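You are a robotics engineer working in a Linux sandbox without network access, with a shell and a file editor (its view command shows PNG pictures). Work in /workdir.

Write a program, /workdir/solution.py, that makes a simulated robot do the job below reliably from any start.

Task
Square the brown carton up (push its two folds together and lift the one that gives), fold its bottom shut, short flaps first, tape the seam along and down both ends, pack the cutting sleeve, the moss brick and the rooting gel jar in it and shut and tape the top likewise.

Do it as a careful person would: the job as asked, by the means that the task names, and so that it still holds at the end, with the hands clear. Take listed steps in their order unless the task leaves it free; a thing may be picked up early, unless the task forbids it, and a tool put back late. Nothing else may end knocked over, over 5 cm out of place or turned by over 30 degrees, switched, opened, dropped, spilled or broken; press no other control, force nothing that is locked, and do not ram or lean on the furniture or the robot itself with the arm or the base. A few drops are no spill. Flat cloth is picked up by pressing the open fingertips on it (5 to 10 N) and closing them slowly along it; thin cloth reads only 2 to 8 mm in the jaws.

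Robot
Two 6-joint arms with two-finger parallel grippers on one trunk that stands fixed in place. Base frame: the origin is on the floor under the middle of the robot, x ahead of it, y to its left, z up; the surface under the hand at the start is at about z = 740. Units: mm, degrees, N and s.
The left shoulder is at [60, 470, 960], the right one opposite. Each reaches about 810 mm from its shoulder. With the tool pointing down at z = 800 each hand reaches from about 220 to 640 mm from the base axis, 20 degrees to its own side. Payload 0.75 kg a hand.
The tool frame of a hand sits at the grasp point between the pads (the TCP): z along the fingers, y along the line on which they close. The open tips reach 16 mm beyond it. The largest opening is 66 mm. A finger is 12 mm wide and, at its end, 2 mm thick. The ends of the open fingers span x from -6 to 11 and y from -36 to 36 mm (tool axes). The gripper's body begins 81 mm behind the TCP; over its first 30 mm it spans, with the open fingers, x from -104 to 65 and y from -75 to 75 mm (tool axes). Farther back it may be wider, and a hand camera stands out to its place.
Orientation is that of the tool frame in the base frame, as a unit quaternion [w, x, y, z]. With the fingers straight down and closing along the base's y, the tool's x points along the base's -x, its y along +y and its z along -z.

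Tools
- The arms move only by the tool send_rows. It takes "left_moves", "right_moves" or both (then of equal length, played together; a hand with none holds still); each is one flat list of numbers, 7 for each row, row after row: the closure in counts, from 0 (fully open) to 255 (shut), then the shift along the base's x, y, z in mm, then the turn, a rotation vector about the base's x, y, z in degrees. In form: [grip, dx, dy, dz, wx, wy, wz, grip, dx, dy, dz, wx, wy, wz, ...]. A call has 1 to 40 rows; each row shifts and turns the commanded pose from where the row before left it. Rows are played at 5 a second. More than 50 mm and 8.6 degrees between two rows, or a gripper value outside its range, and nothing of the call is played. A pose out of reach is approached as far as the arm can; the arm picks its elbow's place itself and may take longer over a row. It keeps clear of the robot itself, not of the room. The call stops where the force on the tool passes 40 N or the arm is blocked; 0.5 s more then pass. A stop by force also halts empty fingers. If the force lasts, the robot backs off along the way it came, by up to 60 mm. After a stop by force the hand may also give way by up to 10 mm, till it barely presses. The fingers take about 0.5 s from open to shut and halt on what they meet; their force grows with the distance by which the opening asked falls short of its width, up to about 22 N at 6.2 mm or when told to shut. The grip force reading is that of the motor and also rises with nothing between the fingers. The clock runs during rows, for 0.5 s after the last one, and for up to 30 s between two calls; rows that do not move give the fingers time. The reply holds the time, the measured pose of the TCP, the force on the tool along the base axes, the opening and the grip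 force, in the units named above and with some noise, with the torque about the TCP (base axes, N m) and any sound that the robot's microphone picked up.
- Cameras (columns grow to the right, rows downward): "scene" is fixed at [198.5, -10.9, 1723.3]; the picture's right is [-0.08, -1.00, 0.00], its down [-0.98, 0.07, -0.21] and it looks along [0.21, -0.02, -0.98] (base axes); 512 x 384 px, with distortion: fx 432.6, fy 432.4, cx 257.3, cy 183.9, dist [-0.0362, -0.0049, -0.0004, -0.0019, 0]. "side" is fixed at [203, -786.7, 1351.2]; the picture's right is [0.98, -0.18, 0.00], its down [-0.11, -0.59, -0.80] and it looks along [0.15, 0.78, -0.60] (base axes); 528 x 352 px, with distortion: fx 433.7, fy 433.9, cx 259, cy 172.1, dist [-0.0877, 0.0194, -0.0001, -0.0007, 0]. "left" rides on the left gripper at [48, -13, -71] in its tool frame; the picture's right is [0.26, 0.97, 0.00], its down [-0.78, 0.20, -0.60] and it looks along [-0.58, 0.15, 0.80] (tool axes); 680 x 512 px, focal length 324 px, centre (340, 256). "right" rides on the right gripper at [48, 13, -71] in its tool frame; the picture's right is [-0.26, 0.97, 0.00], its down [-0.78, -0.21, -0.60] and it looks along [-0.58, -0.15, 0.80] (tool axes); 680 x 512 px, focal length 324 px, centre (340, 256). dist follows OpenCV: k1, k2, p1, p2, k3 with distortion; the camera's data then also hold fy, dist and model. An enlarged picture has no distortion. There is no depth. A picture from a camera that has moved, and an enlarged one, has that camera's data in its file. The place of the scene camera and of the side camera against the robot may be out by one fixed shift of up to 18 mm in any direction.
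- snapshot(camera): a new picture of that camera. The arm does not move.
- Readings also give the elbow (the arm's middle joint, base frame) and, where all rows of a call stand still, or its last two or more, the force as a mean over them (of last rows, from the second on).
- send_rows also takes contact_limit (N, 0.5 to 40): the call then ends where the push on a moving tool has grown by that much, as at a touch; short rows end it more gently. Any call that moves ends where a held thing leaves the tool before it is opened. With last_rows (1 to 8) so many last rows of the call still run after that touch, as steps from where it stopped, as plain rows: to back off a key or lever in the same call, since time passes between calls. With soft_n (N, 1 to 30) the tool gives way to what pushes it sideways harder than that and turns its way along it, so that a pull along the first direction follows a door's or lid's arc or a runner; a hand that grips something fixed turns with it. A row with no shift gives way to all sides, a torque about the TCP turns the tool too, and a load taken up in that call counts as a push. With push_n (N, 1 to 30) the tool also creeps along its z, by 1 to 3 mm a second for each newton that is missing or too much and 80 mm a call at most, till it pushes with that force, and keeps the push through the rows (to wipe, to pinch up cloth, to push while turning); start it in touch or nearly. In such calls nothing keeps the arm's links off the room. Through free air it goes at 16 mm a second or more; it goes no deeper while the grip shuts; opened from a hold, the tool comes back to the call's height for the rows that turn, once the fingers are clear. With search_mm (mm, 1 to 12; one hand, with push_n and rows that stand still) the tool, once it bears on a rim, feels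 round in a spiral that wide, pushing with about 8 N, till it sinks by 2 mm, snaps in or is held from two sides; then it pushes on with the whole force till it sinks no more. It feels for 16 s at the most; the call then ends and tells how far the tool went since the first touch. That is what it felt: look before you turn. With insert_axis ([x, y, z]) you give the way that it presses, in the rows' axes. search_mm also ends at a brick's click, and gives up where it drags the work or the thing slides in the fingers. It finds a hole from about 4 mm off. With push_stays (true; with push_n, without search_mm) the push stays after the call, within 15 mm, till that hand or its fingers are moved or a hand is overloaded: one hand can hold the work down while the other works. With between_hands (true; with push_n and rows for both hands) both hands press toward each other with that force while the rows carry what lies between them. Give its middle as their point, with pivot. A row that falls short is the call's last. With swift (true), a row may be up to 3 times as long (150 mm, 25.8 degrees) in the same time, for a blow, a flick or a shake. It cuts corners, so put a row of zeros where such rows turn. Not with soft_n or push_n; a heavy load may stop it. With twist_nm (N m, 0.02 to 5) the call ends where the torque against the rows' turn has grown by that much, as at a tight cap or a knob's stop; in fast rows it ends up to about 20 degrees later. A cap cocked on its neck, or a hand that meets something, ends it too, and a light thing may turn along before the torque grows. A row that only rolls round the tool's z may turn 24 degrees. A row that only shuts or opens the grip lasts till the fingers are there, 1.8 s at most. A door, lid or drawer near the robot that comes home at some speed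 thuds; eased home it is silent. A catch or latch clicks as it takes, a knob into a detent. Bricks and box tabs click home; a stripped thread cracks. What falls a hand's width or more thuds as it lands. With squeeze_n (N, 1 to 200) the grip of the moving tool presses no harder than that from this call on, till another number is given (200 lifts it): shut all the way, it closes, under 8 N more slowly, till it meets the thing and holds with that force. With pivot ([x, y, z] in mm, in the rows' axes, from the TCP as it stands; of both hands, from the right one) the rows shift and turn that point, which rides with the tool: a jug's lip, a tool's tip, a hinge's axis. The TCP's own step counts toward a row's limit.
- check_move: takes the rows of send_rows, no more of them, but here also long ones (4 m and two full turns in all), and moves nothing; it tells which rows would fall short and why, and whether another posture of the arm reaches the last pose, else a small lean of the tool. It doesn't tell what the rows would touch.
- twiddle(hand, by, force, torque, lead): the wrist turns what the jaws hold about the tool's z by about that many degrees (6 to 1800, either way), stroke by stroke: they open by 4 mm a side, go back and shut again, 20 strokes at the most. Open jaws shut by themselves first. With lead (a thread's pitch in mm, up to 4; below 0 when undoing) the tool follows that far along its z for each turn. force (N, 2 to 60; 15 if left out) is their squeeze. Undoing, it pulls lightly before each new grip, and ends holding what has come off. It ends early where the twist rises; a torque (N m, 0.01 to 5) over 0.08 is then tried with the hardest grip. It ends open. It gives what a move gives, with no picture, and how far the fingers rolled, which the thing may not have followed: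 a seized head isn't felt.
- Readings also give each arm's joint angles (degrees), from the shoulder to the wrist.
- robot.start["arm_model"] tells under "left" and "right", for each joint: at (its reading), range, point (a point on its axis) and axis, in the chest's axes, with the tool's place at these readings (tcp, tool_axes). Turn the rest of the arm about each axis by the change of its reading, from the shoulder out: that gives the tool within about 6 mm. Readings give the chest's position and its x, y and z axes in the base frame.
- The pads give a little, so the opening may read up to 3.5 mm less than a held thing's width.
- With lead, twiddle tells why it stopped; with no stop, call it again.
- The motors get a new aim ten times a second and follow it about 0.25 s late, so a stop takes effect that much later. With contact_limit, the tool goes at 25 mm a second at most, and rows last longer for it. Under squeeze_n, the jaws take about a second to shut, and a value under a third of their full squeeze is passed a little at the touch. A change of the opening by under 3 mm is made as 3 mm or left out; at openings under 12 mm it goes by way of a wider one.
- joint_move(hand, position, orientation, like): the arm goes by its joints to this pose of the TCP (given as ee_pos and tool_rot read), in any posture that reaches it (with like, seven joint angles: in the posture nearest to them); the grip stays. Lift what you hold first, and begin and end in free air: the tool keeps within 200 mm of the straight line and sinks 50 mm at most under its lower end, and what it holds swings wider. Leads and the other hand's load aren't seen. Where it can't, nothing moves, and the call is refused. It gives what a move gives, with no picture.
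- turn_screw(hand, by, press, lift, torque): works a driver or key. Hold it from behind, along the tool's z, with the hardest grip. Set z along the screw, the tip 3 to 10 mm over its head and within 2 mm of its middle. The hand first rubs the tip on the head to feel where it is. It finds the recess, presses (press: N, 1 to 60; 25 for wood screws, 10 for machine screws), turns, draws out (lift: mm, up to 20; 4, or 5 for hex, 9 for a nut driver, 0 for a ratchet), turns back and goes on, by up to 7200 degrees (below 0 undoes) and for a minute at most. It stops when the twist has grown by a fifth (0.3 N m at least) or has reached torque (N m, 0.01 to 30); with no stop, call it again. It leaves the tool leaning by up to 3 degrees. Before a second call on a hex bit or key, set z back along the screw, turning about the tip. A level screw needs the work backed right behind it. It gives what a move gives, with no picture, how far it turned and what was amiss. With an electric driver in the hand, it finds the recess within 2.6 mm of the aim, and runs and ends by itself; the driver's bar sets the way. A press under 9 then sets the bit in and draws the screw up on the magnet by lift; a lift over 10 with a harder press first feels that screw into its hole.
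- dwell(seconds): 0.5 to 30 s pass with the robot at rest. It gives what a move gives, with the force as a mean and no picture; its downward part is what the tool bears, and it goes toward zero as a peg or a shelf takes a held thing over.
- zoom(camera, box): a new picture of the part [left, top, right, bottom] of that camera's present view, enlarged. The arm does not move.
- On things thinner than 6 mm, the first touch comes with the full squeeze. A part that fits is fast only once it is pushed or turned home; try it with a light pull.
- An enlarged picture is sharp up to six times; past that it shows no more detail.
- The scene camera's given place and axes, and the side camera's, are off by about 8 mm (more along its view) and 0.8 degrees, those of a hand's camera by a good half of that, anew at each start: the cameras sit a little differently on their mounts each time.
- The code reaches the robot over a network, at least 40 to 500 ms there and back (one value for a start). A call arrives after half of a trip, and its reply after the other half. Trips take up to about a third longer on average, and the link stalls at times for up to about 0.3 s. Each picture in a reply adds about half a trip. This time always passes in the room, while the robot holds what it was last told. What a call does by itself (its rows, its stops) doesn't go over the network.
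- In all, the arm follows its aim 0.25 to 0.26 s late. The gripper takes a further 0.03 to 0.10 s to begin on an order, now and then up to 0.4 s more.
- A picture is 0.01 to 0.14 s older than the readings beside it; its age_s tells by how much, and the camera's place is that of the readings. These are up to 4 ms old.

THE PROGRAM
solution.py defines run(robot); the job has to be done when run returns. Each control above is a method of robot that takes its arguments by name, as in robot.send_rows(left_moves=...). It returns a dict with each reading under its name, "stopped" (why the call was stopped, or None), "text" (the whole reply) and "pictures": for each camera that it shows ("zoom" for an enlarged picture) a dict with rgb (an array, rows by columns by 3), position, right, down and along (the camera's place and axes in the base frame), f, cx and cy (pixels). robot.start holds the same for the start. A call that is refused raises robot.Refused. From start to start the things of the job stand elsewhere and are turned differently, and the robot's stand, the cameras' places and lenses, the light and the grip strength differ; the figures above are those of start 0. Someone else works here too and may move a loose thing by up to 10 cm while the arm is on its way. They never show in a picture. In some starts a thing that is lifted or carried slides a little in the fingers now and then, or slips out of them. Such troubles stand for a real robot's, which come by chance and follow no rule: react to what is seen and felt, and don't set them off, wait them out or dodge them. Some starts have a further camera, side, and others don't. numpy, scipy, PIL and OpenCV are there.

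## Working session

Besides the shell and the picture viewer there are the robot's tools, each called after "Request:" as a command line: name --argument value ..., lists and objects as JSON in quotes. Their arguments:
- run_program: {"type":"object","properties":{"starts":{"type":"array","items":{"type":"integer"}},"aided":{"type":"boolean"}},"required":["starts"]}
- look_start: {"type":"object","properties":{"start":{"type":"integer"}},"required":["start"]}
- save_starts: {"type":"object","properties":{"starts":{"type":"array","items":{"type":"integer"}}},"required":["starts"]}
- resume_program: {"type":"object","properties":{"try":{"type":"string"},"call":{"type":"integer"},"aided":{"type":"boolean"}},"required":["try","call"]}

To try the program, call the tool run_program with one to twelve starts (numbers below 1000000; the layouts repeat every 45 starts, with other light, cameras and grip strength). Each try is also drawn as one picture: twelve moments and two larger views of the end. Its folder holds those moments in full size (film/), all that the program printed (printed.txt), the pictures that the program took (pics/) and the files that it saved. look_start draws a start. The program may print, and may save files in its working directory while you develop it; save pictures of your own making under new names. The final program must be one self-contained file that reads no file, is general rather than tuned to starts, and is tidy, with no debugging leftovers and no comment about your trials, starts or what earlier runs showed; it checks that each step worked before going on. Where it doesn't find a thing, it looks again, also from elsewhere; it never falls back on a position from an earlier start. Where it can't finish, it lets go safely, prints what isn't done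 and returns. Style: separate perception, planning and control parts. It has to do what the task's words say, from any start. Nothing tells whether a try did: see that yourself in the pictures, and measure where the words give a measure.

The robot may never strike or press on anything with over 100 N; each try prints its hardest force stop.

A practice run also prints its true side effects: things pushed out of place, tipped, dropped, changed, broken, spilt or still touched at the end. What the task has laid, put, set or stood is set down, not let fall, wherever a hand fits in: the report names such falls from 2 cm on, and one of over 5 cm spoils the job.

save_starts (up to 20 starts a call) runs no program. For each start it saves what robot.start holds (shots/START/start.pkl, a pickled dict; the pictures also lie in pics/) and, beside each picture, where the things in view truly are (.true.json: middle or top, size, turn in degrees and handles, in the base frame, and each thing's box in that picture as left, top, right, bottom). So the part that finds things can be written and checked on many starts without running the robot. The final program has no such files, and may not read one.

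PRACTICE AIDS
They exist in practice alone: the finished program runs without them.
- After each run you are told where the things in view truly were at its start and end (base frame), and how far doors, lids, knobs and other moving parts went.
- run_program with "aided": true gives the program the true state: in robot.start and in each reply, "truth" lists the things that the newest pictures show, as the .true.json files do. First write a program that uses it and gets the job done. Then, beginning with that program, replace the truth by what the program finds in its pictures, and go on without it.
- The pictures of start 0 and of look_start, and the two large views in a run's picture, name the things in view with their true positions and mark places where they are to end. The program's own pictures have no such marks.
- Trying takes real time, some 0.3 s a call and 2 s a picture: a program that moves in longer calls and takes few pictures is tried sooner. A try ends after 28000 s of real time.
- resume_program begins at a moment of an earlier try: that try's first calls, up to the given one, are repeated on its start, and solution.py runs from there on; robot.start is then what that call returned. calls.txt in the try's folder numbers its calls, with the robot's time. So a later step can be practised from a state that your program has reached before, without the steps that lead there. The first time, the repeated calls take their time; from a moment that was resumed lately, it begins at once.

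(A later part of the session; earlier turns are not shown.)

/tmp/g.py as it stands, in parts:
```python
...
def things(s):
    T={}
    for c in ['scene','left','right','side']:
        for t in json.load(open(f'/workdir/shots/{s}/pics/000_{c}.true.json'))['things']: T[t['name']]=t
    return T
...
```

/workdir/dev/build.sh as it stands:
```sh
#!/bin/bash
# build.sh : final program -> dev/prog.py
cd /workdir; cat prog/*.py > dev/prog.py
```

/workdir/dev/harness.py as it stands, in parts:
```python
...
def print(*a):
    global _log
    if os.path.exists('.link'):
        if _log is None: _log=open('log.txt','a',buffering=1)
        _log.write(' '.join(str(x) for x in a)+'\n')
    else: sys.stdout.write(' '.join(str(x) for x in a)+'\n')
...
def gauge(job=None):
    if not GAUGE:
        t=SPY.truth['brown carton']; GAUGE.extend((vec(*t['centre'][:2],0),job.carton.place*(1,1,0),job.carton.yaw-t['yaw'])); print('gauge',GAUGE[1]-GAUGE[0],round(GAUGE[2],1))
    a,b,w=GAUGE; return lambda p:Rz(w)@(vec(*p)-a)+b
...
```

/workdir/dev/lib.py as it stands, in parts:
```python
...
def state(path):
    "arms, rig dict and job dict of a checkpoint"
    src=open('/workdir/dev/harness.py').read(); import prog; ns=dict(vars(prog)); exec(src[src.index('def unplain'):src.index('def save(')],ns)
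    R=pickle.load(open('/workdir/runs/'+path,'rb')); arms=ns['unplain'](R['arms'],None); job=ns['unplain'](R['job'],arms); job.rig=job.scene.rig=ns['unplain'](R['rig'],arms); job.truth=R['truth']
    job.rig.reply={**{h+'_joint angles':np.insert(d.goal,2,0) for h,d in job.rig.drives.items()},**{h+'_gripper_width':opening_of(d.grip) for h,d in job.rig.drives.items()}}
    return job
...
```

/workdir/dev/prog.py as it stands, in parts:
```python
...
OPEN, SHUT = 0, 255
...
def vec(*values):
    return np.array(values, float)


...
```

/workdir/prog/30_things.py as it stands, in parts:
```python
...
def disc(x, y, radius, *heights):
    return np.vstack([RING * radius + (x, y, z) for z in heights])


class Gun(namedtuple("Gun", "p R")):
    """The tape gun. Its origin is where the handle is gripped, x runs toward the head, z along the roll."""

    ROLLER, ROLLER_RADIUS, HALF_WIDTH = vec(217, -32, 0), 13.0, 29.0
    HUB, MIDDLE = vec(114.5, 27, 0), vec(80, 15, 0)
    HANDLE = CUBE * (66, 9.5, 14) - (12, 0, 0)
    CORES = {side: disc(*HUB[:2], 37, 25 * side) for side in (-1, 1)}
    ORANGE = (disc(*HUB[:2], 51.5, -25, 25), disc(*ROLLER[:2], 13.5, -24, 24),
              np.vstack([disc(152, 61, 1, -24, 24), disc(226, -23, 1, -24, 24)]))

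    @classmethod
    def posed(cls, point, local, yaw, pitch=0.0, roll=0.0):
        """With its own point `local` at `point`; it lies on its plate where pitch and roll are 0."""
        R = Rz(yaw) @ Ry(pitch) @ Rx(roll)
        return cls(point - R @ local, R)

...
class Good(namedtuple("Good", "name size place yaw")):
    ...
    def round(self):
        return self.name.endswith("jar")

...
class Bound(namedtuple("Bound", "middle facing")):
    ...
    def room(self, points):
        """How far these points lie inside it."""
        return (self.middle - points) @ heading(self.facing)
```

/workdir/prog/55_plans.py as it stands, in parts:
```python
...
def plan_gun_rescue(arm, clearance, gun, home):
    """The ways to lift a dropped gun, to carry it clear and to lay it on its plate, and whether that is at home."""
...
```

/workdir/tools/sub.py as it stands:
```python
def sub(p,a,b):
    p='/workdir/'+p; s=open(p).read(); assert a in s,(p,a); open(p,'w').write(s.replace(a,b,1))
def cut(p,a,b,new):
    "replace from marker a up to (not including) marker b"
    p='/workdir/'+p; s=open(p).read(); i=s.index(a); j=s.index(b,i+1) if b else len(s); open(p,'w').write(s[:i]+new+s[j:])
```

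```bash
cd /workdir && sed -n 290,600p prog/70_job.py; cat dev/harness.py; cat go.sh; cat dev/t_x.py; cat exp/drop_gun.py
```

```text
        self.observe()
        if not self.scene.shows_packed(stowage.goal(good, self.carton.facing(90))):
            raise Setback(f"the {name} is not to be seen in the carton")
        del self.scene.goods[name]

    def pack(self):
        for name in STOWAGE:
            self.attempt(f"pack the {name}", lambda: self.stow(name), lambda: name not in self.scene.goods)

    # ---- squaring the carton up

    def slide_flat(self, goal):
        self.rig.rest("left")
        self.perform(*plan_slide(self.rig.arms, self.carton, goal), step=12)
        self.observe()

    def open_up(self, raised):
        goal = Carton.flat(425, self.scene.site[1] - 97, -92)
        self.attempt("slide the flat carton within reach", lambda: self.slide_flat(goal),
                     lambda: norm(self.carton.place - goal.place) < 25 and abs(self.carton.yaw - goal.yaw) < 8, 7)
        rig, plan = self.rig, Erection(self.carton, raised)
        self.approach(plan.ways(), self.carton.changed(shear=82), self.carton.changed(shear=40))
        rig.move({"left": [plan.left(10, 15)], "right": [plan.near_fold(12, 12)]})
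        rig.settle(*HANDS)
        rig.go("left", plan.left(7, -5), plan.left(3, -5), plan.left(3, -10), step=5)
        height = 0
        for _ in range(5):
            rig.go("right", plan.near_fold(18, height), plan.near_fold(5, height), step=4)
            error = plan.tip(rig.pose("right"))[2] - plan.crease[2]
            if abs(error) < 0.6:
                break
            height -= error
        rig.go("right", plan.near_fold(-12, height), step=3)
        rig.go("right", plan.near_fold(-14, 30), plan.pushing(15, 22), step=5, hold=2)
        for push in (24, 30):
            rig.go("right", plan.pushing(30, push), step=5, hold=2)
            if plan.closed_in(rig.lag("left"), rig.pose("right")) > 8:
                break
        else:
            rig.go("right", plan.pushing(15, 18), plan.near_fold(-8, 2), plan.near_fold(15, 2), step=5)
            raise Setback("the carton does not give")
        for angle, less, tilt in ((40, 2, 25), (55, 4, 30), (70, 6, 38), (80, 6, 38), (90, 6, 38)):
            rig.move({"left": [plan.left(3, -8, tilt)], "right": [plan.pushing(angle, push - less)]}, step=8)
        rig.go("left", plan.left(8, 20, 38), plan.left(70, 110, 38))
        rig.rest("left")
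        rig.go("right", *(plan.bearing(angle, -12) for angle in (92, 100, 110, 120, 130, 136)), step=8, turn=3, hold=50)
        rig.go("right", *(plan.bearing(angle, 0) for angle in (125, 110, 95, 80)), plan.bearing(78, 70), step=10)
        self.observe()

    def stand_up(self):
        rig = self.rig
        for y in range(-30, -140, -10):
            goal = Carton.standing(self.scene.site[0], y, -90)
            reach, carry, leave = plan_stand_up(self.carton, goal)
            if reachable(rig.arms, {"right": reach + carry + leave}):
                break
        else:
            return self.turn(-90, vec(425, -110, TABLE))
        rig.rest("left")
        self.perform({"right": reach}, goal, step=15)
        rig.settle("right")
        rig.set_grip("right", SHUT, squeeze_n=200)
        rig.go("right", *carry[:-1], step=20)
        rig.settle("right")
        rig.go("right", carry[-1], step=6)
        rig.set_grip("right", OPEN)
        rig.go("right", *leave)
        self.observe()

    def square(self):
        raised = itertools.cycle((0.6, 1.8, -0.6))
        self.attempt("push the carton open", lambda: self.open_up(next(raised)), lambda: self.carton.shear > 60, 6)
        self.attempt("stand the carton up", self.stand_up, lambda: not self.carton.lying, 5)

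    # ---- moving the carton

    def turn(self, yaw, place):
        self.perform(*plan_turn(self.carton, place, yaw), step=8, turn=3)
        self.observe()

    def bring(self, yaw, place=None, about=False):
        """Stroke by stroke, bring the standing carton to `place` and line it up with `yaw`, if told with its other end first."""
        place = self.scene.site if place is None else place
        self.scene.note(self.carton.facing(yaw - 180 * about))
        self.attempt("turn the carton", lambda: self.turn(yaw, place),
                     lambda: abs(self.carton.yaw - yaw) < 6 and norm((self.carton.place - place)[:2]) < 18, 10)

    def roll(self):
        """A quarter turn on the way from standing with the shut end up to standing on it."""
        x, y, _ = self.scene.site
        near, far, upright = Carton.on_its_side(x, y, -90), Carton.on_its_side(x, y, 90), Carton.upright(x, y, 90)
        if not self.carton.lying:
            self.bring(90)
            self.perform(plan_roll(self.carton, near, -90), near, upright, far, step=8, turn=4)
        else:
            turn = 90 * np.sign(wrap(self.carton.yaw))
            ways = plan_roll(self.carton, upright, turn)
            if not reachable(self.rig.arms, ways):
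                return self.turn(self.carton.yaw + wrap(turn - self.carton.yaw), self.scene.site + (self.carton.place - self.carton.centre))
            self.perform(ways, upright, step=8, turn=4)
        self.observe()

    def turn_over(self):
        self.attempt("turn the carton over", self.roll, lambda: not self.carton.lying and self.carton.lower.min() > 45, 7)

    # ---- the flaps

    def fold_short_flaps(self, wanted, lean):
        """Long flaps that lean in by more than `lean` are bent out of the way first."""
        self.bring(90)
        if self.carton.upper[::2].max() > lean:
            self.perform(plan_spread(self.carton), self.carton.changed(upper=self.carton.upper - (6, 0, 6, 0)), step=6)
            self.observe()
        again = self.carton.upper[1::2].min() > 45
        inward, outward = plan_short_flaps(self.carton, wanted)
        self.perform(inward, self.carton.changed(shear=90, upper=(0, 90, 0, 90)), step=8, squeeze_n=200)
        self.rig.wait(8 if again else 3)
        self.rig.move(outward, step=12)
        self.observe()

    def fold_flaps(self, wanted):
        if self.carton.upper[::2].max() < 30:
            leans = itertools.count(2, -1.5)
            self.attempt("fold the short flaps", lambda: self.fold_short_flaps(wanted, next(leans)),
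                         lambda: self.carton.upper[1::2].min() > wanted)
        self.bring(0)
        inward, outward = plan_long_flaps(self.carton)
        self.perform(inward, self.carton.changed(upper=np.maximum(self.carton.upper, 52)), step=5, turn=3)
        self.rig.wait(25)
        self.rig.move(outward, step=10)
        self.observe()

    def shut(self):
        """Fold the short flaps down and crease the long ones; these are held shut for the taping."""
        wanted = itertools.count(Carton.DOWN, 3)
        self.attempt("fold the long flaps", lambda: self.fold_flaps(next(wanted)), lambda: self.carton.upper[::2].min() > Carton.CREASED)

    # ---- the tape

    def lift_gun(self, plan):
        """Take the gun up by its handle, after a last look at it; `plan(gun)` gives the way."""
        rig, scene = self.rig, self.scene
        for _ in range(3):
            way = plan(scene.gun)
            rig.approach({"right": [way[0]._replace(grip=OPEN), *way[1:]]})
            seen, score = fit_gun([scene.gun_view()], [scene.gun])
            if score > 0.4 and norm(seen.at(Gun.HANDLE) - scene.gun.at(Gun.HANDLE), axis=1).max() < 15:
                break
            scene.seek_gun()
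        else:
            raise Setback("the tape gun does not stay where it is seen")
        if not self.gun_astray and norm(seen.p - self.gun_home.p) > 30:
            self.gun_home = seen
        way = plan(scene.note(seen))
        for point in way[1:3]:
            rig.go("right", point, step=15)
            rig.settle("right")
        rig.set_grip("right", SHUT, hold=6, squeeze_n=8)
        if not 18 < rig.opening("right") < (34 if self.gun_astray else 26):
            raise Setback("the tape gun's handle is not between the fingers")
        rig.laden.add("right")
        self.gun_astray = True
        rig.go("right", *way[3:-1], step=15)
        rig.set_grip("right", SHUT, squeeze_n=200)
        rig.go("right", way[-1], step=15)

    def lay_gun(self, way, at_home=True):
        """Undo a lift."""
        rig = self.rig
        rig.go("right", way[-1].shifted(up(30)), step=20, turn=4)
        rig.go("right", *way[:1:-1], step=12)
        rig.laden.remove("right")
        rig.set_grip("right", OPEN)
        if at_home:
            self.scene.note(self.gun_home)
            self.gun_astray = False
        rig.go("right", way[1], way[0])

    def return_gun(self):
        rig = self.rig
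        if self.carton.boxes().distance(HANGING.carried(*rig.pose("right")).at(Gun.ROLLER)) < 150:
            clear = Taping(self.carton, HANGING).roller(-250, 60, 22)
            rig.shift("right", vec(0, -25, 25), step=10)
            rig.go("right", clear, turn=4)
        self.lay_gun(plan_gun_lift(self.gun_home))

    def rescue_gun(self):
        """Put a gun that has left the fingers back where it lay."""
        rig = self.rig

        def plan(gun):
            return plan_gun_rescue(rig.arms["right"], rig.gauge("right", OPEN, ["gun", "table"], alone=True), gun, self.gun_home)

        def act():
            rig.rest("left")
            self.scene.seek_gun()
            self.lift_gun(lambda gun: plan(gun)[0])
            _, carry, lay, at_home = plan(self.scene.gun)
            rig.go("right", *carry, step=20, turn=5)
            self.lay_gun(lay, at_home)
            self.observe()

        self.attempt("put the tape gun back", act, lambda: not self.gun_astray, 5)

    def tape_half(self, firmer):
        """While the left hand holds the flaps shut, lay tape from the seam's middle to its right end and down."""
        rig, held = self.rig, HANGING
        press, release = plan_hold_down(self.carton)
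        rig.rest("left")
        self.lift_gun(plan_gun_lift)
        self.perform({"left": press}, self.carton.changed(upper=np.maximum(self.carton.upper, 90)), step=6)
        for stage in range(3):
            rig.go("right", Taping(self.carton, held).arrive()[stage], step=20, turn=4)
            rig.settle("right")
            held = self.scene.held_gun(held)
        plan = Taping(self.carton, held, firmer)
        rig.go("right", *plan.along(), *plan.down(), *plan.tear(), step=4, turn=2)
        rig.go("left", *release, step=12)
        self.return_gun()
        self.observe()

    def tape_right_half(self):
        firmer = itertools.cycle((0, 2, 3))

        def act():
            self.rescue_gun()
            self.bring(90, self.scene.site + TAPING_OFFSET)
            self.tape_half(next(firmer))

        self.attempt("tape the seam", act, lambda: self.carton.upper[::2].min() > 80 and not self.scene.bare_half("right"), 6)
        self.rescue_gun()

    def tape(self):
        self.bring(90, self.scene.site + TAPING_OFFSET)
        self.tape_right_half()
        self.bring(270, self.scene.site + TAPING_OFFSET, about=True)
        self.tape_right_half()

    STEPS = (("get_ready", "find the things"), ("make_room", "make room for the carton"), ("square", "square the carton up"),
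             ("shut", "fold the bottom shut"), ("tape", "tape the bottom"), ("turn_over", "turn the carton over"),
             ("pack", "pack the goods"), ("shut", "fold the top shut"), ("tape", "tape the top"))


def run(robot):
    job, left = Job(robot), list(Job.STEPS)
    try:
        while left:
            getattr(job, left[0][0])()
            del left[0]
        job.rig.rest()
    except (GiveUp, Setback, robot.Refused) as reason:
        print(f"Stopping: {reason}. Not done: {', '.join(what for _, what in left) or 'nothing'}.")
        for last in (job.let_go, job.rig.rest):
            with contextlib.suppress(Setback, robot.Refused):
                last()
# ---------------- dev harness
import os, sys, pickle, time, traceback, base64
np.set_printoptions(precision=1, suppress=True, linewidth=200)
_log=None
def print(*a):
    global _log
    if os.path.exists('.link'):
        if _log is None: _log=open('log.txt','a',buffering=1)
        _log.write(' '.join(str(x) for x in a)+'\n')
    else: sys.stdout.write(' '.join(str(x) for x in a)+'\n')
class Spy:
    def __init__(s,r,n=0): s.r=r; s.n=n; s.start=r.start; s.Refused=r.Refused; s.truth={}; s.fresh={}; s.upd(r.start)
    def upd(s,r):
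        if r.get('truth'): s.fresh={t['name'].replace('brown carton ',''):t for t in r['truth']}; s.truth.update(s.fresh)
    def __getattr__(s,k):
        f=getattr(s.r,k)
        def g(**kw):
            if k=='send_rows' and DROP and DROP[0] in DROP[2].laden and DROP[0]+'_moves' in kw:
                key=DROP[0]+'_moves'; n=len(kw[key])//7
                if n>=DROP[1]:
                    m=DROP[1]; kw[key]=kw[key][:7*m]+[0]*7*2+[255,0,0,0,0,0,0]; kw[key]=kw[key][-280:]; r=dict(f(**kw)); s.n+=1
                    r['stopped']=f'stopped in row {m} ({DROP[0]} hand): the held thing left the tool; INJECTED'; print(f'[{s.n}] DROPPED at',DROP[2].pose(DROP[0])[0].round(),'->',np.round(r[DROP[0]+'_ee_pos'])); DROP.clear(); return r
                DROP[1]-=n
            r=f(**kw); s.n+=1; s.upd(r)
            if r.get('stopped'): print(f'[{s.n}] STOPPED',r['stopped'][:200])
            if 'thud' in r['text']: print(f'[{s.n}] thud')
            return r
        return g
SPY=None
DROP=[]
RESUMES=[]
def vdump(v): return dict(rgb=cv2.imencode('.png',v.rgb)[1],hidden=cv2.imencode('.png',v.hidden)[1],floor=cv2.imencode('.png',v.floor.astype(np.uint8))[1],**{k:x for k,x in v.__dict__.items() if k not in('rgb','image','hidden','arm','floor')},arm=v.arm.__dict__)
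def keep(name,views,**more): pickle.dump(dict(views=[vdump(v) for v in views],truth=SPY.truth,**more),open(f'k_{name}.pkl','wb'))
def plain(o):
    if isinstance(o,dict): return {k:plain(v) for k,v in o.items()}
    if isinstance(o,list): return [plain(v) for v in o]
    if isinstance(o,tuple): return ('@nt',type(o).__name__,[plain(v) for v in o]) if hasattr(o,'_fields') else tuple(plain(v) for v in o)
    if isinstance(o,Arm) and plain.short: return ('@arm',o.hand)
    if type(o).__name__ in globals() and globals()[type(o).__name__] is type(o): return ('@obj',type(o).__name__,plain({k:v for k,v in o.__dict__.items() if k not in('robot','reply','rig')}))
    return o
def unplain(o,arms):
    if isinstance(o,dict): return {k:unplain(v,arms) for k,v in o.items()}
    if isinstance(o,list): return [unplain(v,arms) for v in o]
    if isinstance(o,tuple):
        if o and isinstance(o[0],str) and o[0]=='@nt': return globals()[o[1]](*unplain(o[2],arms))
        if o and isinstance(o[0],str) and o[0]=='@arm': return arms[o[1]]
        if o and isinstance(o[0],str) and o[0]=='@obj': x=object.__new__(globals()[o[1]]); x.__dict__.update(unplain(o[2],arms)); return x
        return tuple(unplain(v,arms) for v in o)
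    return o
def save(job,tag,done):
    plain.short=False; A=plain(job.rig.arms); plain.short=True
    pickle.dump(dict(arms=A,rig=plain(job.rig),job=plain(job),n=SPY.n,done=done,truth=SPY.truth,gauge=GAUGE),open(f'st_{tag}.pkl','wb'))
def truth_line(all=False):
    o=[]
    for n,t in sorted(SPY.fresh.items()):
        if n.endswith("wall") or "leaflet" in n: continue
        if "now" in t:
            if abs(t['now'])>=0.5: o.append(''.join(w[0] if w not in('back','bottom') else w[:2] for w in n.split())+f"={t['now']:.0f}")
        elif 'yaw' in t and 'centre' in t and 'tilt' in t: o.append(f"{n.split()[-1]}{[int(x) for x in t['centre']]} y{t['yaw']:.0f} t{t['tilt']:.0f}")
    return ' '.join(o)
def peek(tag=''):
    SPY.snapshot(camera='scene'); print(f'[{SPY.n}]',tag,'| TRUE',truth_line())
def lags(rig,*a): print(f'[{SPY.n}]',*a,*[f"{h[0]} lag {rig.lag(h)} w {rig.opening(h)}" for h in HANDS])
GAUGE=[]
def gauge(job=None):
    if not GAUGE:
        t=SPY.truth['brown carton']; GAUGE.extend((vec(*t['centre'][:2],0),job.carton.place*(1,1,0),job.carton.yaw-t['yaw'])); print('gauge',GAUGE[1]-GAUGE[0],round(GAUGE[2],1))
    a,b,w=GAUGE; return lambda p:Rz(w)@(vec(*p)-a)+b
def true_carton(like):
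    """the truth as a Carton numbered like `like`"""
    T=SPY.fresh; g=gauge(); t=T.get('brown carton')
    if t is None or (like.lying and like.upper[0]>45): return None
    p=g(t['centre'])
    if like.lying: return like.changed(x=p[0],y=p[1],z=p[2]+1.75,yaw=t['yaw']+GAUGE[2],shear=T.get('left wall',T.get('right wall',{'now':np.nan}))['now'])
    if abs(t['tilt']-90)>20: return None
    yaw=like.yaw+wrap(t['yaw']+GAUGE[2]-like.yaw,180); s=np.sign((like.centre-p)@heading(yaw+90)); c=p+s*(heading(yaw+like.shear)*75+heading(yaw+90)*1.75)
    U=np.full(4,np.nan); D=U.copy()
    for n,f in T.items():
        if 'flap' in n:
            l=(g(f['pivot'])-c)@Rz(yaw); i=(0 if l[1]<0 else 2) if n.split()[0] in('front','back') else (1 if l[0]>0 else 3); (U if l[2]>0 else D)[i]=f['now']
    return like.changed(x=c[0],y=c[1],z=c[2],yaw=yaw,upper=U,lower=D)
def true_held(p,R):
    t=SPY.truth['red tape gun']; g=gauge(); c=g(t['centre'])
    d=unit(c-g(t['handles'][0])); z=unit(np.cross(d,R[:,1])); G=np.c_[d,np.cross(z,d),z]@Rz(-10.9); return Gun(R.T@(c+G@vec(-81.3,-17.9,0)-p),R.T@G)
def aided(): return bool(SPY.truth) and bool(GAUGE)
def after(owner,name):
    def deco(log):
        f=owner[name] if isinstance(owner,dict) else getattr(owner,name)
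        def g(*a,**k):
            r=f(*a,**k)
            try: log(r,*a,**k)
            except Exception as e: print('log error',name,repr(e))
            return r
        owner.__setitem__(name,g) if isinstance(owner,dict) else setattr(owner,name,g)
    return deco
def before(owner,name):
    f=getattr(owner,name)
    def g(self,*a,**k):
        print(f'[{SPY.n}] >',name,*[x for x in a if isinstance(x,(str,int,float))]); return f(self,*a,**k)
    setattr(owner,name,g)
for _n in 'put_aside stow slide_flat turn roll fold_short_flaps fold_flaps lift_gun return_gun tape_half stand_up open_up recover'.split(): before(Job,_n)
G=globals()
@after(G,'locate_carton')
def _(r,views,guesses):
    carton,share=r; t=None
    if aided(): SPY.snapshot(camera='scene'); t=true_carton(carton)
    keep(f'o{SPY.n}',views,guesses=[(g.lying,g.state) for g in guesses],true=None if t is None else (t.lying,t.state),est=(carton.lying,carton.state))
    if t is None: print(f'[{SPY.n}] EST',int(carton.lying),carton.state[[0,1,2,3,6]],carton.upper,round(share,2),truth_line() if aided() else ''); return
    e=(carton.state-t.state)[[0,1,2,3,6]]; f=carton.upper-t.upper
    print(f'[{SPY.n}] EST',int(carton.lying),carton.state[[0,1,2,3,6]],carton.upper,round(share,2),*(('ERR',e,f) if np.abs(e).max()>3 or np.nanmax(np.abs(f))>4 else ()))
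@after(G,'has_moved')
def _(r,views,carton):
    keep(f'h{SPY.n}',views,guess=(carton.lying,carton.state),said=r)
    if r: print(f'[{SPY.n}] MOVED')
@after(G,'find_good')
def _(r,name,size,views,middle,reach,screens=None):
    good,score=r; t=SPY.truth.get(name) or next((v for k,v in SPY.truth.items() if name in k),None)
    keep(f'f{SPY.n}_{name.split()[-1]}',views,args=(name,size,middle,reach),screens=None if screens is None else list(screens))
    print(f'[{SPY.n}]',name.split()[-1],good.place,round(good.yaw,1),round(score,2),*(('err',(good.place-gauge()(t['centre']))[:2],round(wrap(good.yaw-t['yaw']-GAUGE[2],180),1),'z',t['centre'][2],'tilt',t['tilt']) if aided() and t else ()))
@after(G,'fit_gun')
def _(r,views,guess=None,free=False):
    gun,score=r; t=SPY.truth.get('red tape gun'); keep(f'u{SPY.n}',views)
    if gun is None: return print('no gun')
    print(f'[{SPY.n}] gun',gun.p,gun.angles,round(score,2),*(('err',gun.at(vec(81.3,17.9,0))-gauge()(t['centre'])) if aided() and t else ()))
@after(G,'find_held_gun')
def _(r,view,tool,guess):
    held,score=r; H=None
    if aided(): SPY.snapshot(camera='scene'); H=true_held(*tool)
    keep(f'g{SPY.n}',[view],held=None if H is None else tuple(H),tool=tool,guess=tuple(guess))
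    print(f'[{SPY.n}] held',held.p,held.at(Gun.ROLLER),round(score,2),*(('true',H.p,H.at(Gun.ROLLER)) if H else ()))
@after(G,'bare_length')
def _(r,view,carton,side):
    keep(f'b{SPY.n}',[view],carton=(carton.lying,carton.state),side=side); print(f'[{SPY.n}] bare',r)
@after(Job,'observe')
def _(r,job):
    if not job.rig.laden: save(job,f'c{SPY.n}',STEP[0])
STEP=[0]
TRACE=[0]
@after(Rig,'play')
def _(r,rig,tracks,*a,**k):
    for h in tracks:
        d=rig.q(h)-rig.drives[h].goal
        if np.abs(d).max()>6: print(f'[{SPY.n}] OFF',h,'q',rig.q(h).round(),'goal',rig.drives[h].goal.round())
    if TRACE[0]:
        line=' '.join(f"{h[0]} p{rig.goal(h).p.round().astype(int)} lag{rig.lag(h).round().astype(int)} F{np.round(rig.reply[h+'_wrist_force']).astype(int)} w{rig.opening(h):.0f}" for h in tracks)+' '+','.join(sorted(set(rig.heard))); rig.heard.clear()
        if TRACE[0]>1 and SPY.truth:
            SPY.snapshot(camera='scene'); t=SPY.truth['brown carton']; w=SPY.fresh.get('left wall',SPY.fresh.get('right wall',{'now':np.nan}))['now']
            line+=f" | {gauge()(t['centre']).round().astype(int)} y{t['yaw']:.0f} t{t['tilt']:.0f} s{w:.0f}"
        print(f'[{SPY.n}]',line)
def run(robot):
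    global SPY,T0
    T0=time.time(); R=min(RESUMES,key=lambda r:abs(r['time']-robot.start['time_s']),default=None); SPY=Spy(robot,R['n'] if R else 0); done=0
    if R:
        arms=unplain(R['arms'],None); job=unplain(R['job'],arms); job.rig=job.scene.rig=unplain(R['rig'],arms); job.rig.robot=SPY; job.rig.reply=robot.start
        job.__dict__.setdefault('gun_astray',False); job.gun_home=job.gun_home or job.scene.gun; done=R['done']; SPY.truth={**R['truth'],**SPY.truth} if SPY.truth or robot.start.get('truth') is not None else {}; GAUGE.extend(R['gauge'])
    else: job=Job(SPY)
    try:
        if 'experiment' in globals() and R: return experiment(job)
        for i,(name,what) in enumerate(Job.STEPS):
            if i<done: continue
            STEP[0]=i; print('##',what,'call',SPY.n,'t',round(time.time()-T0),'robot t',job.rig.reply.get('time_s'))
            getattr(job,name)()
            if i==0 and SPY.truth: gauge(job)
            save(job,f'{i:02d}',i+1)
            if i==globals().get('UNTIL'): break
        else: job.rig.rest(); print('## ALL DONE call',SPY.n,'t',round(time.time()-T0))
        if 'experiment' in globals(): experiment(job)
    except Exception:
        print("## FAILED\n"+"\n".join(l for l in traceback.format_exc().splitlines() if "~~" not in l and "^^" not in l)[-700:]); peek('error')
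#!/bin/bash
# go.sh [-s state.pkl] [-u until] [exp.py] : dev build of solution.py
cd /workdir; dev/build.sh; cat dev/prog.py dev/harness.py > solution.py
while [ -n "$1" ]; do case $1 in
 -s) python - "$2" >> solution.py <<'P'
import sys,base64,pickle
b=open(sys.argv[1],'rb').read(); import os; n=pickle.loads(b)['n']; t=[float(l.split()[1]) for l in open(os.path.dirname(sys.argv[1])+'/calls.txt') if l.split()[0]==str(n)][0]
print("RESUMES.append(dict(pickle.loads(base64.b64decode(%r)),time=%r))"%(base64.b64encode(b),t)); sys.stderr.write('%s: resume at call %d\n'%(sys.argv[1],n))
P
 shift;;
 -u) echo "UNTIL=$2" >> solution.py; shift;;
 *) cat $1 >> solution.py;;
esac; shift; done
python -m pyflakes dev/prog.py 2>/dev/null; python -c "import ast;ast.parse(open('solution.py').read())"
from lib import *
for run,names in (('099_start8',['u357','u365','u451']),('099_start13',['u483']),('099_start39',['u774']),('100_start21',['u350','u354','u362','u387','u399']),('101_start41',['u422','u426','u454','u482'])):
    for n in names:
        V,d=load(run,n); t=d['truth']['red tape gun']
        k=max(int(x.split('k_o')[-1][:-4]) for x in glob.glob(f'/workdir/runs/{run}/k_o*.pkl') if int(x.split('k_o')[-1][:-4])<int(n[1:]))
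        c=Carton(*pickle.load(open(f'/workdir/runs/{run}/k_o{k}.pkl','rb'))['est'])
        for v in V: v.hide(c.boxes().corners())
        t0=time.time(); g,s=find_gun(V); print(run,n,len(V),g.p,g.angles,round(s,2),round(time.time()-t0,1),'handle',t['handles'][0],g.at(vec(81.3,17.9,0))-t['centre'])
def experiment(job):
    rig=job.rig; rng=np.random.default_rng(int(rig.reply['time_s']*10))
    job.bring(90, job.scene.site + TAPING_OFFSET)
    for rows in rng.permutation(np.arange(25,400,55)+rng.integers(0,55,7)):
        DROP[:]=['right',int(rows),rig]; print('## drop after',rows)
        job.bring(90, job.scene.site + TAPING_OFFSET)
        try: job.tape_half(0)
        except Setback as e:
            print('setback',str(e)[:80]); job.recover(); peek('landed'); save(job,f'd{SPY.n}',4)
        DROP.clear(); job.rescue_gun(); peek('rescued')
    print('## END')
```

```bash
cd /workdir && PYTHONPATH=tools python - <<'E'
from sub import *
sub('prog/30_things.py',"CORES = {side: disc(*HUB[:2], 37, 25 * side) for side in (-1, 1)}","CORES = {-1: disc(*HUB[:2], 37, -25), 1: disc(*HUB[:2], 37, 25)}")
E
dev/build.sh; cat dev/lib.py | head -60; cd dev && time python t_x.py
```

```text
import sys,pickle,time,glob,os; sys.path.insert(0,'/workdir/dev')
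from prog import *
np.set_printoptions(precision=1,suppress=True,linewidth=200)
def load(run,name):
    d=pickle.load(open(f'/workdir/runs/{run}/k_{name}.pkl','rb')); V=[]
    for e in d['views']:
        v=object.__new__(View); v.__dict__.update(e); v.rgb=cv2.imdecode(e['rgb'],1); v.hidden=cv2.imdecode(e['hidden'],0); v.image=cv2.GaussianBlur(v.rgb.astype(np.float32),(0,0),0.7)
        v.floor=cv2.imdecode(e['floor'],0)>0 if 'floor' in e else v.hidden>9
        v.arm=object.__new__(Arm); v.arm.__dict__.update(e['arm']); V.append(v)
    d['views']=V; return V,d
def show(ims,cols=3,scale=1.0,out='/workdir/view/a.png'):
    ims=[cv2.resize(np.clip(i,0,255).astype(np.uint8),None,fx=scale,fy=scale,interpolation=cv2.INTER_AREA if scale<1 else cv2.INTER_CUBIC) for i in ims]; ims=[i[:,:,::-1] if i.ndim==3 else np.dstack([i]*3) for i in ims]
    h=max(i.shape[0] for i in ims); w=max(i.shape[1] for i in ims); M=np.zeros((-(-len(ims)//cols)*h,cols*w,3),np.uint8)
    for k,i in enumerate(ims): M[k//cols*h:k//cols*h+i.shape[0],k%cols*w:k%cols*w+i.shape[1]]=i
    cv2.imwrite(out,M)
def dots(im,uv,col=(0,0,255),r=1):
    for u in np.reshape(uv,(-1,2)):
        if np.abs(u).max()<5000: cv2.circle(im,(int(u[0]*16+.5),int(u[1]*16+.5)),int(r*16),col,-1,cv2.LINE_AA,4)
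    return im
import json
def state(path):
    "arms, rig dict and job dict of a checkpoint"
    src=open('/workdir/dev/harness.py').read(); import prog; ns=dict(vars(prog)); exec(src[src.index('def unplain'):src.index('def save(')],ns)
    R=pickle.load(open('/workdir/runs/'+path,'rb')); arms=ns['unplain'](R['arms'],None); job=ns['unplain'](R['job'],arms); job.rig=job.scene.rig=ns['unplain'](R['rig'],arms); job.truth=R['truth']
    job.rig.reply={**{h+'_joint angles':np.insert(d.goal,2,0) for h,d in job.rig.drives.items()},**{h+'_gripper_width':opening_of(d.grip) for h,d in job.rig.drives.items()}}
    return job
def picview(job,f,opening=66):
    j=json.load(open(f[:-4]+'.json')); h='left' if 'left' in f.split('/')[-1] else 'right'; arm=job.rig.arms[h]
    R=frame(j['along'],j['right'])@arm.eye_axes.T; q=arm.solve(vec(*j['position'])-R@arm.eye,R)
    v=View(dict(rgb=cv2.imread(f)[:,:,::-1].copy(),**j),arm,q,opening,([],[])); v.white=job.rig.white(h); return v
def overlay(v,carton,col=(0,0,255)):
    im=v.rgb.copy(); e=visible_edges(carton.boxes(),v,6); return dots(im,e.pixel,col,1.2)
099_start8 u357 2 [ 365.7 -418.5  769. ] [91.7 -0.   0. ] 0.94 0.3 handle [360.0, -438.0, 769.0] [5.4 7.2 0. ]
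099_start8 u365 2 [ 365.3 -415.9  769. ] [91.7 -0.   0. ] 0.94 0.3 handle [360.0, -438.0, 769.0] [5.  9.8 0. ]
099_start8 u451 2 [ 365.5 -417.5  769. ] [91.4 -0.   0. ] 0.94 0.3 handle [360.0, -438.0, 769.0] [5.6 8.4 0. ]
099_start13 u483 2 [ 323.8 -693.6  769. ] [24.5 -0.   0. ] 0.87 0.2 handle [313.0, -699.0, 769.0] [-0.6  0.4  0. ]
099_start39 u774 2 [ 434.4 -611.5  769. ] [15. -0.  0.] 0.86 0.3 handle [411.0, -620.0, 769.0] [10.3  7.9  0. ]
100_start21 u350 2 [ 398.1 -196.1  787.4] [-117.5   43.2 -105. ] 0.91 0.6 handle [378.0, -212.0, 908.0] [   9.    23.  -107.9]
100_start21 u354 4 [ 372.9 -224.9  895.8] [-107.5   49.5  -87.8] 0.66 1.9 handle [378.0, -212.0, 908.0] [-1.2 -3.5 -4.6]
100_start21 u362 8 [ 370.5 -226.4  897.1] [-106.6   49.8  -86.3] 0.71 5.0 handle [378.0, -212.0, 908.0] [-2.5 -4.9 -3.5]
100_start21 u387 4 [ 372.8 -226.7  901.3] [-108.4   49.3  -88.5] 0.79 1.9 handle [378.0, -212.0, 908.0] [-2.2 -5.3  1. ]
100_start21 u399 10 [ 372.6 -225.   896.9] [-108.    48.9  -88.5] 0.74 7.6 handle [378.0, -212.0, 908.0] [-2.3 -4.2 -3.1]
101_start41 u422 2 [ 370.3 -344.3  769. ] [80. -0.  0.] 0.96 0.2 handle [377.0, -365.0, 758.0] [-16.3  12.9 -17. ]
101_start41 u426 4 [ 370.9 -344.9  759.4] [86.  -7.2 90. ] 0.87 2.0 handle [377.0, -365.0, 758.0] [-6.6  7.3  1.3]
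101_start41 u454 4 [ 369.1 -343.5  757.2] [86.  -8.1 90. ] 0.86 2.0 handle [375.0, -365.0, 758.0] [-7.5  8.2  0.4]
101_start41 u482 4 [ 364.5 -345.1  757.1] [86.  -7.8 90. ] 0.85 2.0 handle [370.0, -364.0, 758.0] [-7.   6.9 -0.1]
real	0m25.502s
user	0m25.547s
sys	0m0.124s
```

```bash
cd /workdir && cat > dev/t_res.py <<'E'
from lib import *
import collections
job=state('099_start21/st_03.pkl'); rig=job.rig; arm=rig.arms['right']
print(job.gun_home.p,job.gun_home.angles)
homes=[state(f'099_start{s}/st_03.pkl').gun_home for s in (21,4,13,39,41,7,8)]
for h in homes: print(h.p,h.angles)
del rig.room.things['carton']
rng=np.random.default_rng(0)
for name,pitch,roll,z in (('flat',0,0,769),('flip',0,180,769),('edge+',-8,90,758),('edge-',12,-90,800),('lean',48,-88,897),('lean0',40,0,880)):
    ok=collections.Counter(); n=collections.Counter()
    for k in range(60):
        yaw=rng.uniform(-180,180); p=vec(rng.uniform(300,480),rng.uniform(-600,-200),z); g=Gun.posed(p,vec(0,0,0),yaw,pitch,roll); b=int(round(yaw/45))%8*45
        n[b]+=1
        try: plan_gun_rescue(arm,rig.gauge('right',OPEN,['gun','table'],alone=True),g,homes[k%7]); ok[b]+=1
        except Unreachable: pass
    print(name,{b:f'{ok[b]}/{n[b]}' for b in sorted(n)})
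E
cd dev; time python t_res.py
```

```text
Traceback (most recent call last):
  File "/workdir/dev/t_res.py", line 4, in <module>
    print(job.gun_home.p,job.gun_home.angles)
          ^^^^^^^^^^^^^^
AttributeError: 'NoneType' object has no attribute 'p'

real	0m0.313s
user	0m0.489s
sys	0m0.024s
```

```bash
cd /workdir/dev && sed -i 's/print(job.gun_home.p,job.gun_home.angles)//; s/\.gun_home for s/.scene.gun for s/' t_res.py; time python t_res.py
```

```text
[ 305.8 -608.8  769. ] [26. -0.  0.]
[ 356.2 -680.8  769. ] [-3. -0.  0.]
[ 294.3 -625.1  769. ] [12. -0.  0.]
[ 406.  -601.3  769. ] [12. -0.  0.]
[ 439.7 -643.   769. ] [23. -0.  0.]
[ 335.4 -634.9  769. ] [-16.5  -0.    0. ]
[ 361.2 -651.9  769. ] [ 0. -0.  0.]
flat {0: '6/6', 45: '7/7', 90: '6/6', 135: '10/11', 180: '10/11', 225: '4/6', 270: '5/5', 315: '8/8'}
flip {0: '3/6', 45: '7/9', 90: '11/12', 135: '8/8', 180: '5/5', 225: '11/11', 270: '2/2', 315: '6/7'}
edge+ {0: '2/11', 45: '4/7', 90: '6/8', 135: '8/8', 180: '4/4', 225: '9/9', 270: '6/6', 315: '6/7'}
edge- {0: '2/6', 45: '5/6', 90: '7/7', 135: '7/7', 180: '4/7', 225: '9/11', 270: '6/6', 315: '8/10'}
lean {0: '7/7', 45: '8/8', 90: '5/5', 135: '12/12', 180: '2/7', 225: '6/7', 270: '5/5', 315: '9/9'}
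lean0 {0: '7/7', 45: '8/8', 90: '5/5', 135: '12/12', 180: '6/7', 225: '7/10', 270: '7/7', 315: '4/4'}
real	0m14.762s
user	0m14.926s
sys	0m0.032s
```

```bash
cd /workdir && ./go.sh -s runs/099_start21/st_03.pkl -s runs/099_start41/st_03.pkl -s runs/099_start7/st_03.pkl -s runs/099_start4/st_03.pkl exp/drop_gun.py; ls runs | tail -5
```

```text
099_start41
099_start7
099_start8
100_start21
101_start41runs/099_start21/st_03.pkl: resume at call 279
runs/099_start41/st_03.pkl: resume at call 290
runs/099_start7/st_03.pkl: resume at call 294
runs/099_start4/st_03.pkl: resume at call 283
```

Request:
resume_program --try "099_start21" --call 279 --aided true

```text
start 21: the program ran to its end; ended at 1692 s after 438 calls; force stops 1, the hardest at 42 N; side effects: none; picture: runs/102_start21/film.png
truly, at the start (base frame, mm): brown carton middle [373.0, -171.0, 742.0], turned -61.0 degrees; cutting sleeve middle [512.0, 83.0, 759.0], turned -121.0 degrees; brown carton inside top [335.0, -193.0, 818.0], turned -61.0 degrees; moss brick middle [402.0, 82.0, 756.0], turned -91.0 degrees; rooting gel jar middle [319.0, 129.0, 760.0], turned -123.0 degrees; brown carton front bottom flap middle [296.0, -214.0, 742.0], turned to 0.0 degrees (shut 90.0, open 0.0); brown carton back bottom flap middle [369.0, -345.0, 751.0], turned to 0.0 degrees (shut 90.0, open 0.0); brown carton left bottom flap middle [282.0, -182.0, 748.0], turned to 0.0 degrees (shut 90.0, open 0.0); brown carton back wall middle [447.0, -302.0, 751.0], turned to 178.0 degrees (shut 90.0, open 0.0); brown carton left wall middle [356.0, -140.0, 748.0], turned to 2.0 degrees (shut 90.0, open 0.0); brown carton right bottom flap middle [390.0, -374.0, 744.0], turned to -0.0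 degrees (shut 90.0, open 0.0); brown carton right wall middle [464.0, -332.0, 744.0], turned to 2.0 degrees (shut 90.0, open 0.0); brown carton front top flap middle [451.0, -127.0, 742.0], turned to 0.0 degrees (shut 90.0, open 0.0); brown carton left top flap middle [430.0, -99.0, 748.0], turned to 0.0 degrees (shut 90.0, open 0.0); brown carton back top flap middle [524.0, -258.0, 751.0], turned to 0.0 degrees (shut 90.0, open 0.0); brown carton right top flap middle [538.0, -291.0, 744.0], turned to -0.0 degrees (shut 90.0, open 0.0)
truly, at the end (base frame, mm): brown carton middle [474.0, 15.0, 866.0], turned 88.0 degrees; cutting sleeve middle [555.0, 264.0, 759.0], turned -91.0 degrees; brown carton inside top [398.0, 17.0, 911.0], turned 88.0 degrees; moss brick middle [471.0, 253.0, 756.0], turned 0.0 degrees; rooting gel jar middle [380.0, 251.0, 760.0], turned -32.0 degrees; brown carton left bottom flap middle [395.0, -56.0, 910.0], turned to 95.1 degrees (shut 90.0, open 0.0); brown carton right bottom flap middle [399.0, 92.0, 909.0], turned to 96.9 degrees (shut 90.0, open 0.0); brown carton back bottom flap middle [359.0, 20.0, 917.0], turned to 90.7 degrees (shut 90.0, open 0.0); brown carton left wall middle [394.0, -94.0, 866.0], turned to 89.4 degrees (shut 90.0, open 0.0); brown carton front bottom flap middle [436.0, 16.0, 917.0], turned to 90.5 degrees (shut 90.0, open 0.0); brown carton right wall middle [401.0, 130.0, 866.0], turned to 89.4 degrees (shut 90.0, open 0.0); brown carton back wall middle [321.0, 21.0, 866.0], turned to 90.6 degrees (shut 90.0, open 0.0); red tape gun middle [277.0, -107.0, 789.0], turned -66.0 degrees; brown carton left top flap middle [394.0, -94.0, 782.0], turned to -0.0 degrees (shut 90.0, open 0.0); brown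 carton right top flap middle [401.0, 130.0, 782.0], turned to 0.0 degrees (shut 90.0, open 0.0); brown carton back top flap middle [320.0, 21.0, 778.0], turned to -1.0 degrees (shut 90.0, open 0.0)
truly, parts that move: brown carton front bottom flap turns from 90 (shut) to 0 (open) degrees: 0 at the start, 0 to 90.5 on the way, 90.5 at the end; brown carton back bottom flap turns from 90 (shut) to 0 (open) degrees: 0 at the start, 0 to 90.8 on the way, 90.7 at the end; brown carton left bottom flap turns from 90 (shut) to 0 (open) degrees: 0 at the start, 0 to 95.9 on the way, 95.1 at the end; brown carton back wall turns from 90 (shut) to 0 (open) degrees: 178 at the start, 88.7 to 178 on the way, 90.6 at the end; brown carton left wall turns from 90 (shut) to 0 (open) degrees: 2 at the start, 2 to 91.3 on the way, 89.4 at the end; brown carton right bottom flap turns from 90 (shut) to 0 (open) degrees: -0 at the start, -0 to 97.7 on the way, 96.9 at the end; brown carton right wall turns from 90 (shut) to 0 (open) degrees: 2 at the start, 2 to 91.3 on the way, 89.4 at the end; brown carton front top flap turns from 90 (shut) to 0 (open) degrees: 0 at the start, -0.2 to 1.4 on the way, 1.4 at the end
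```

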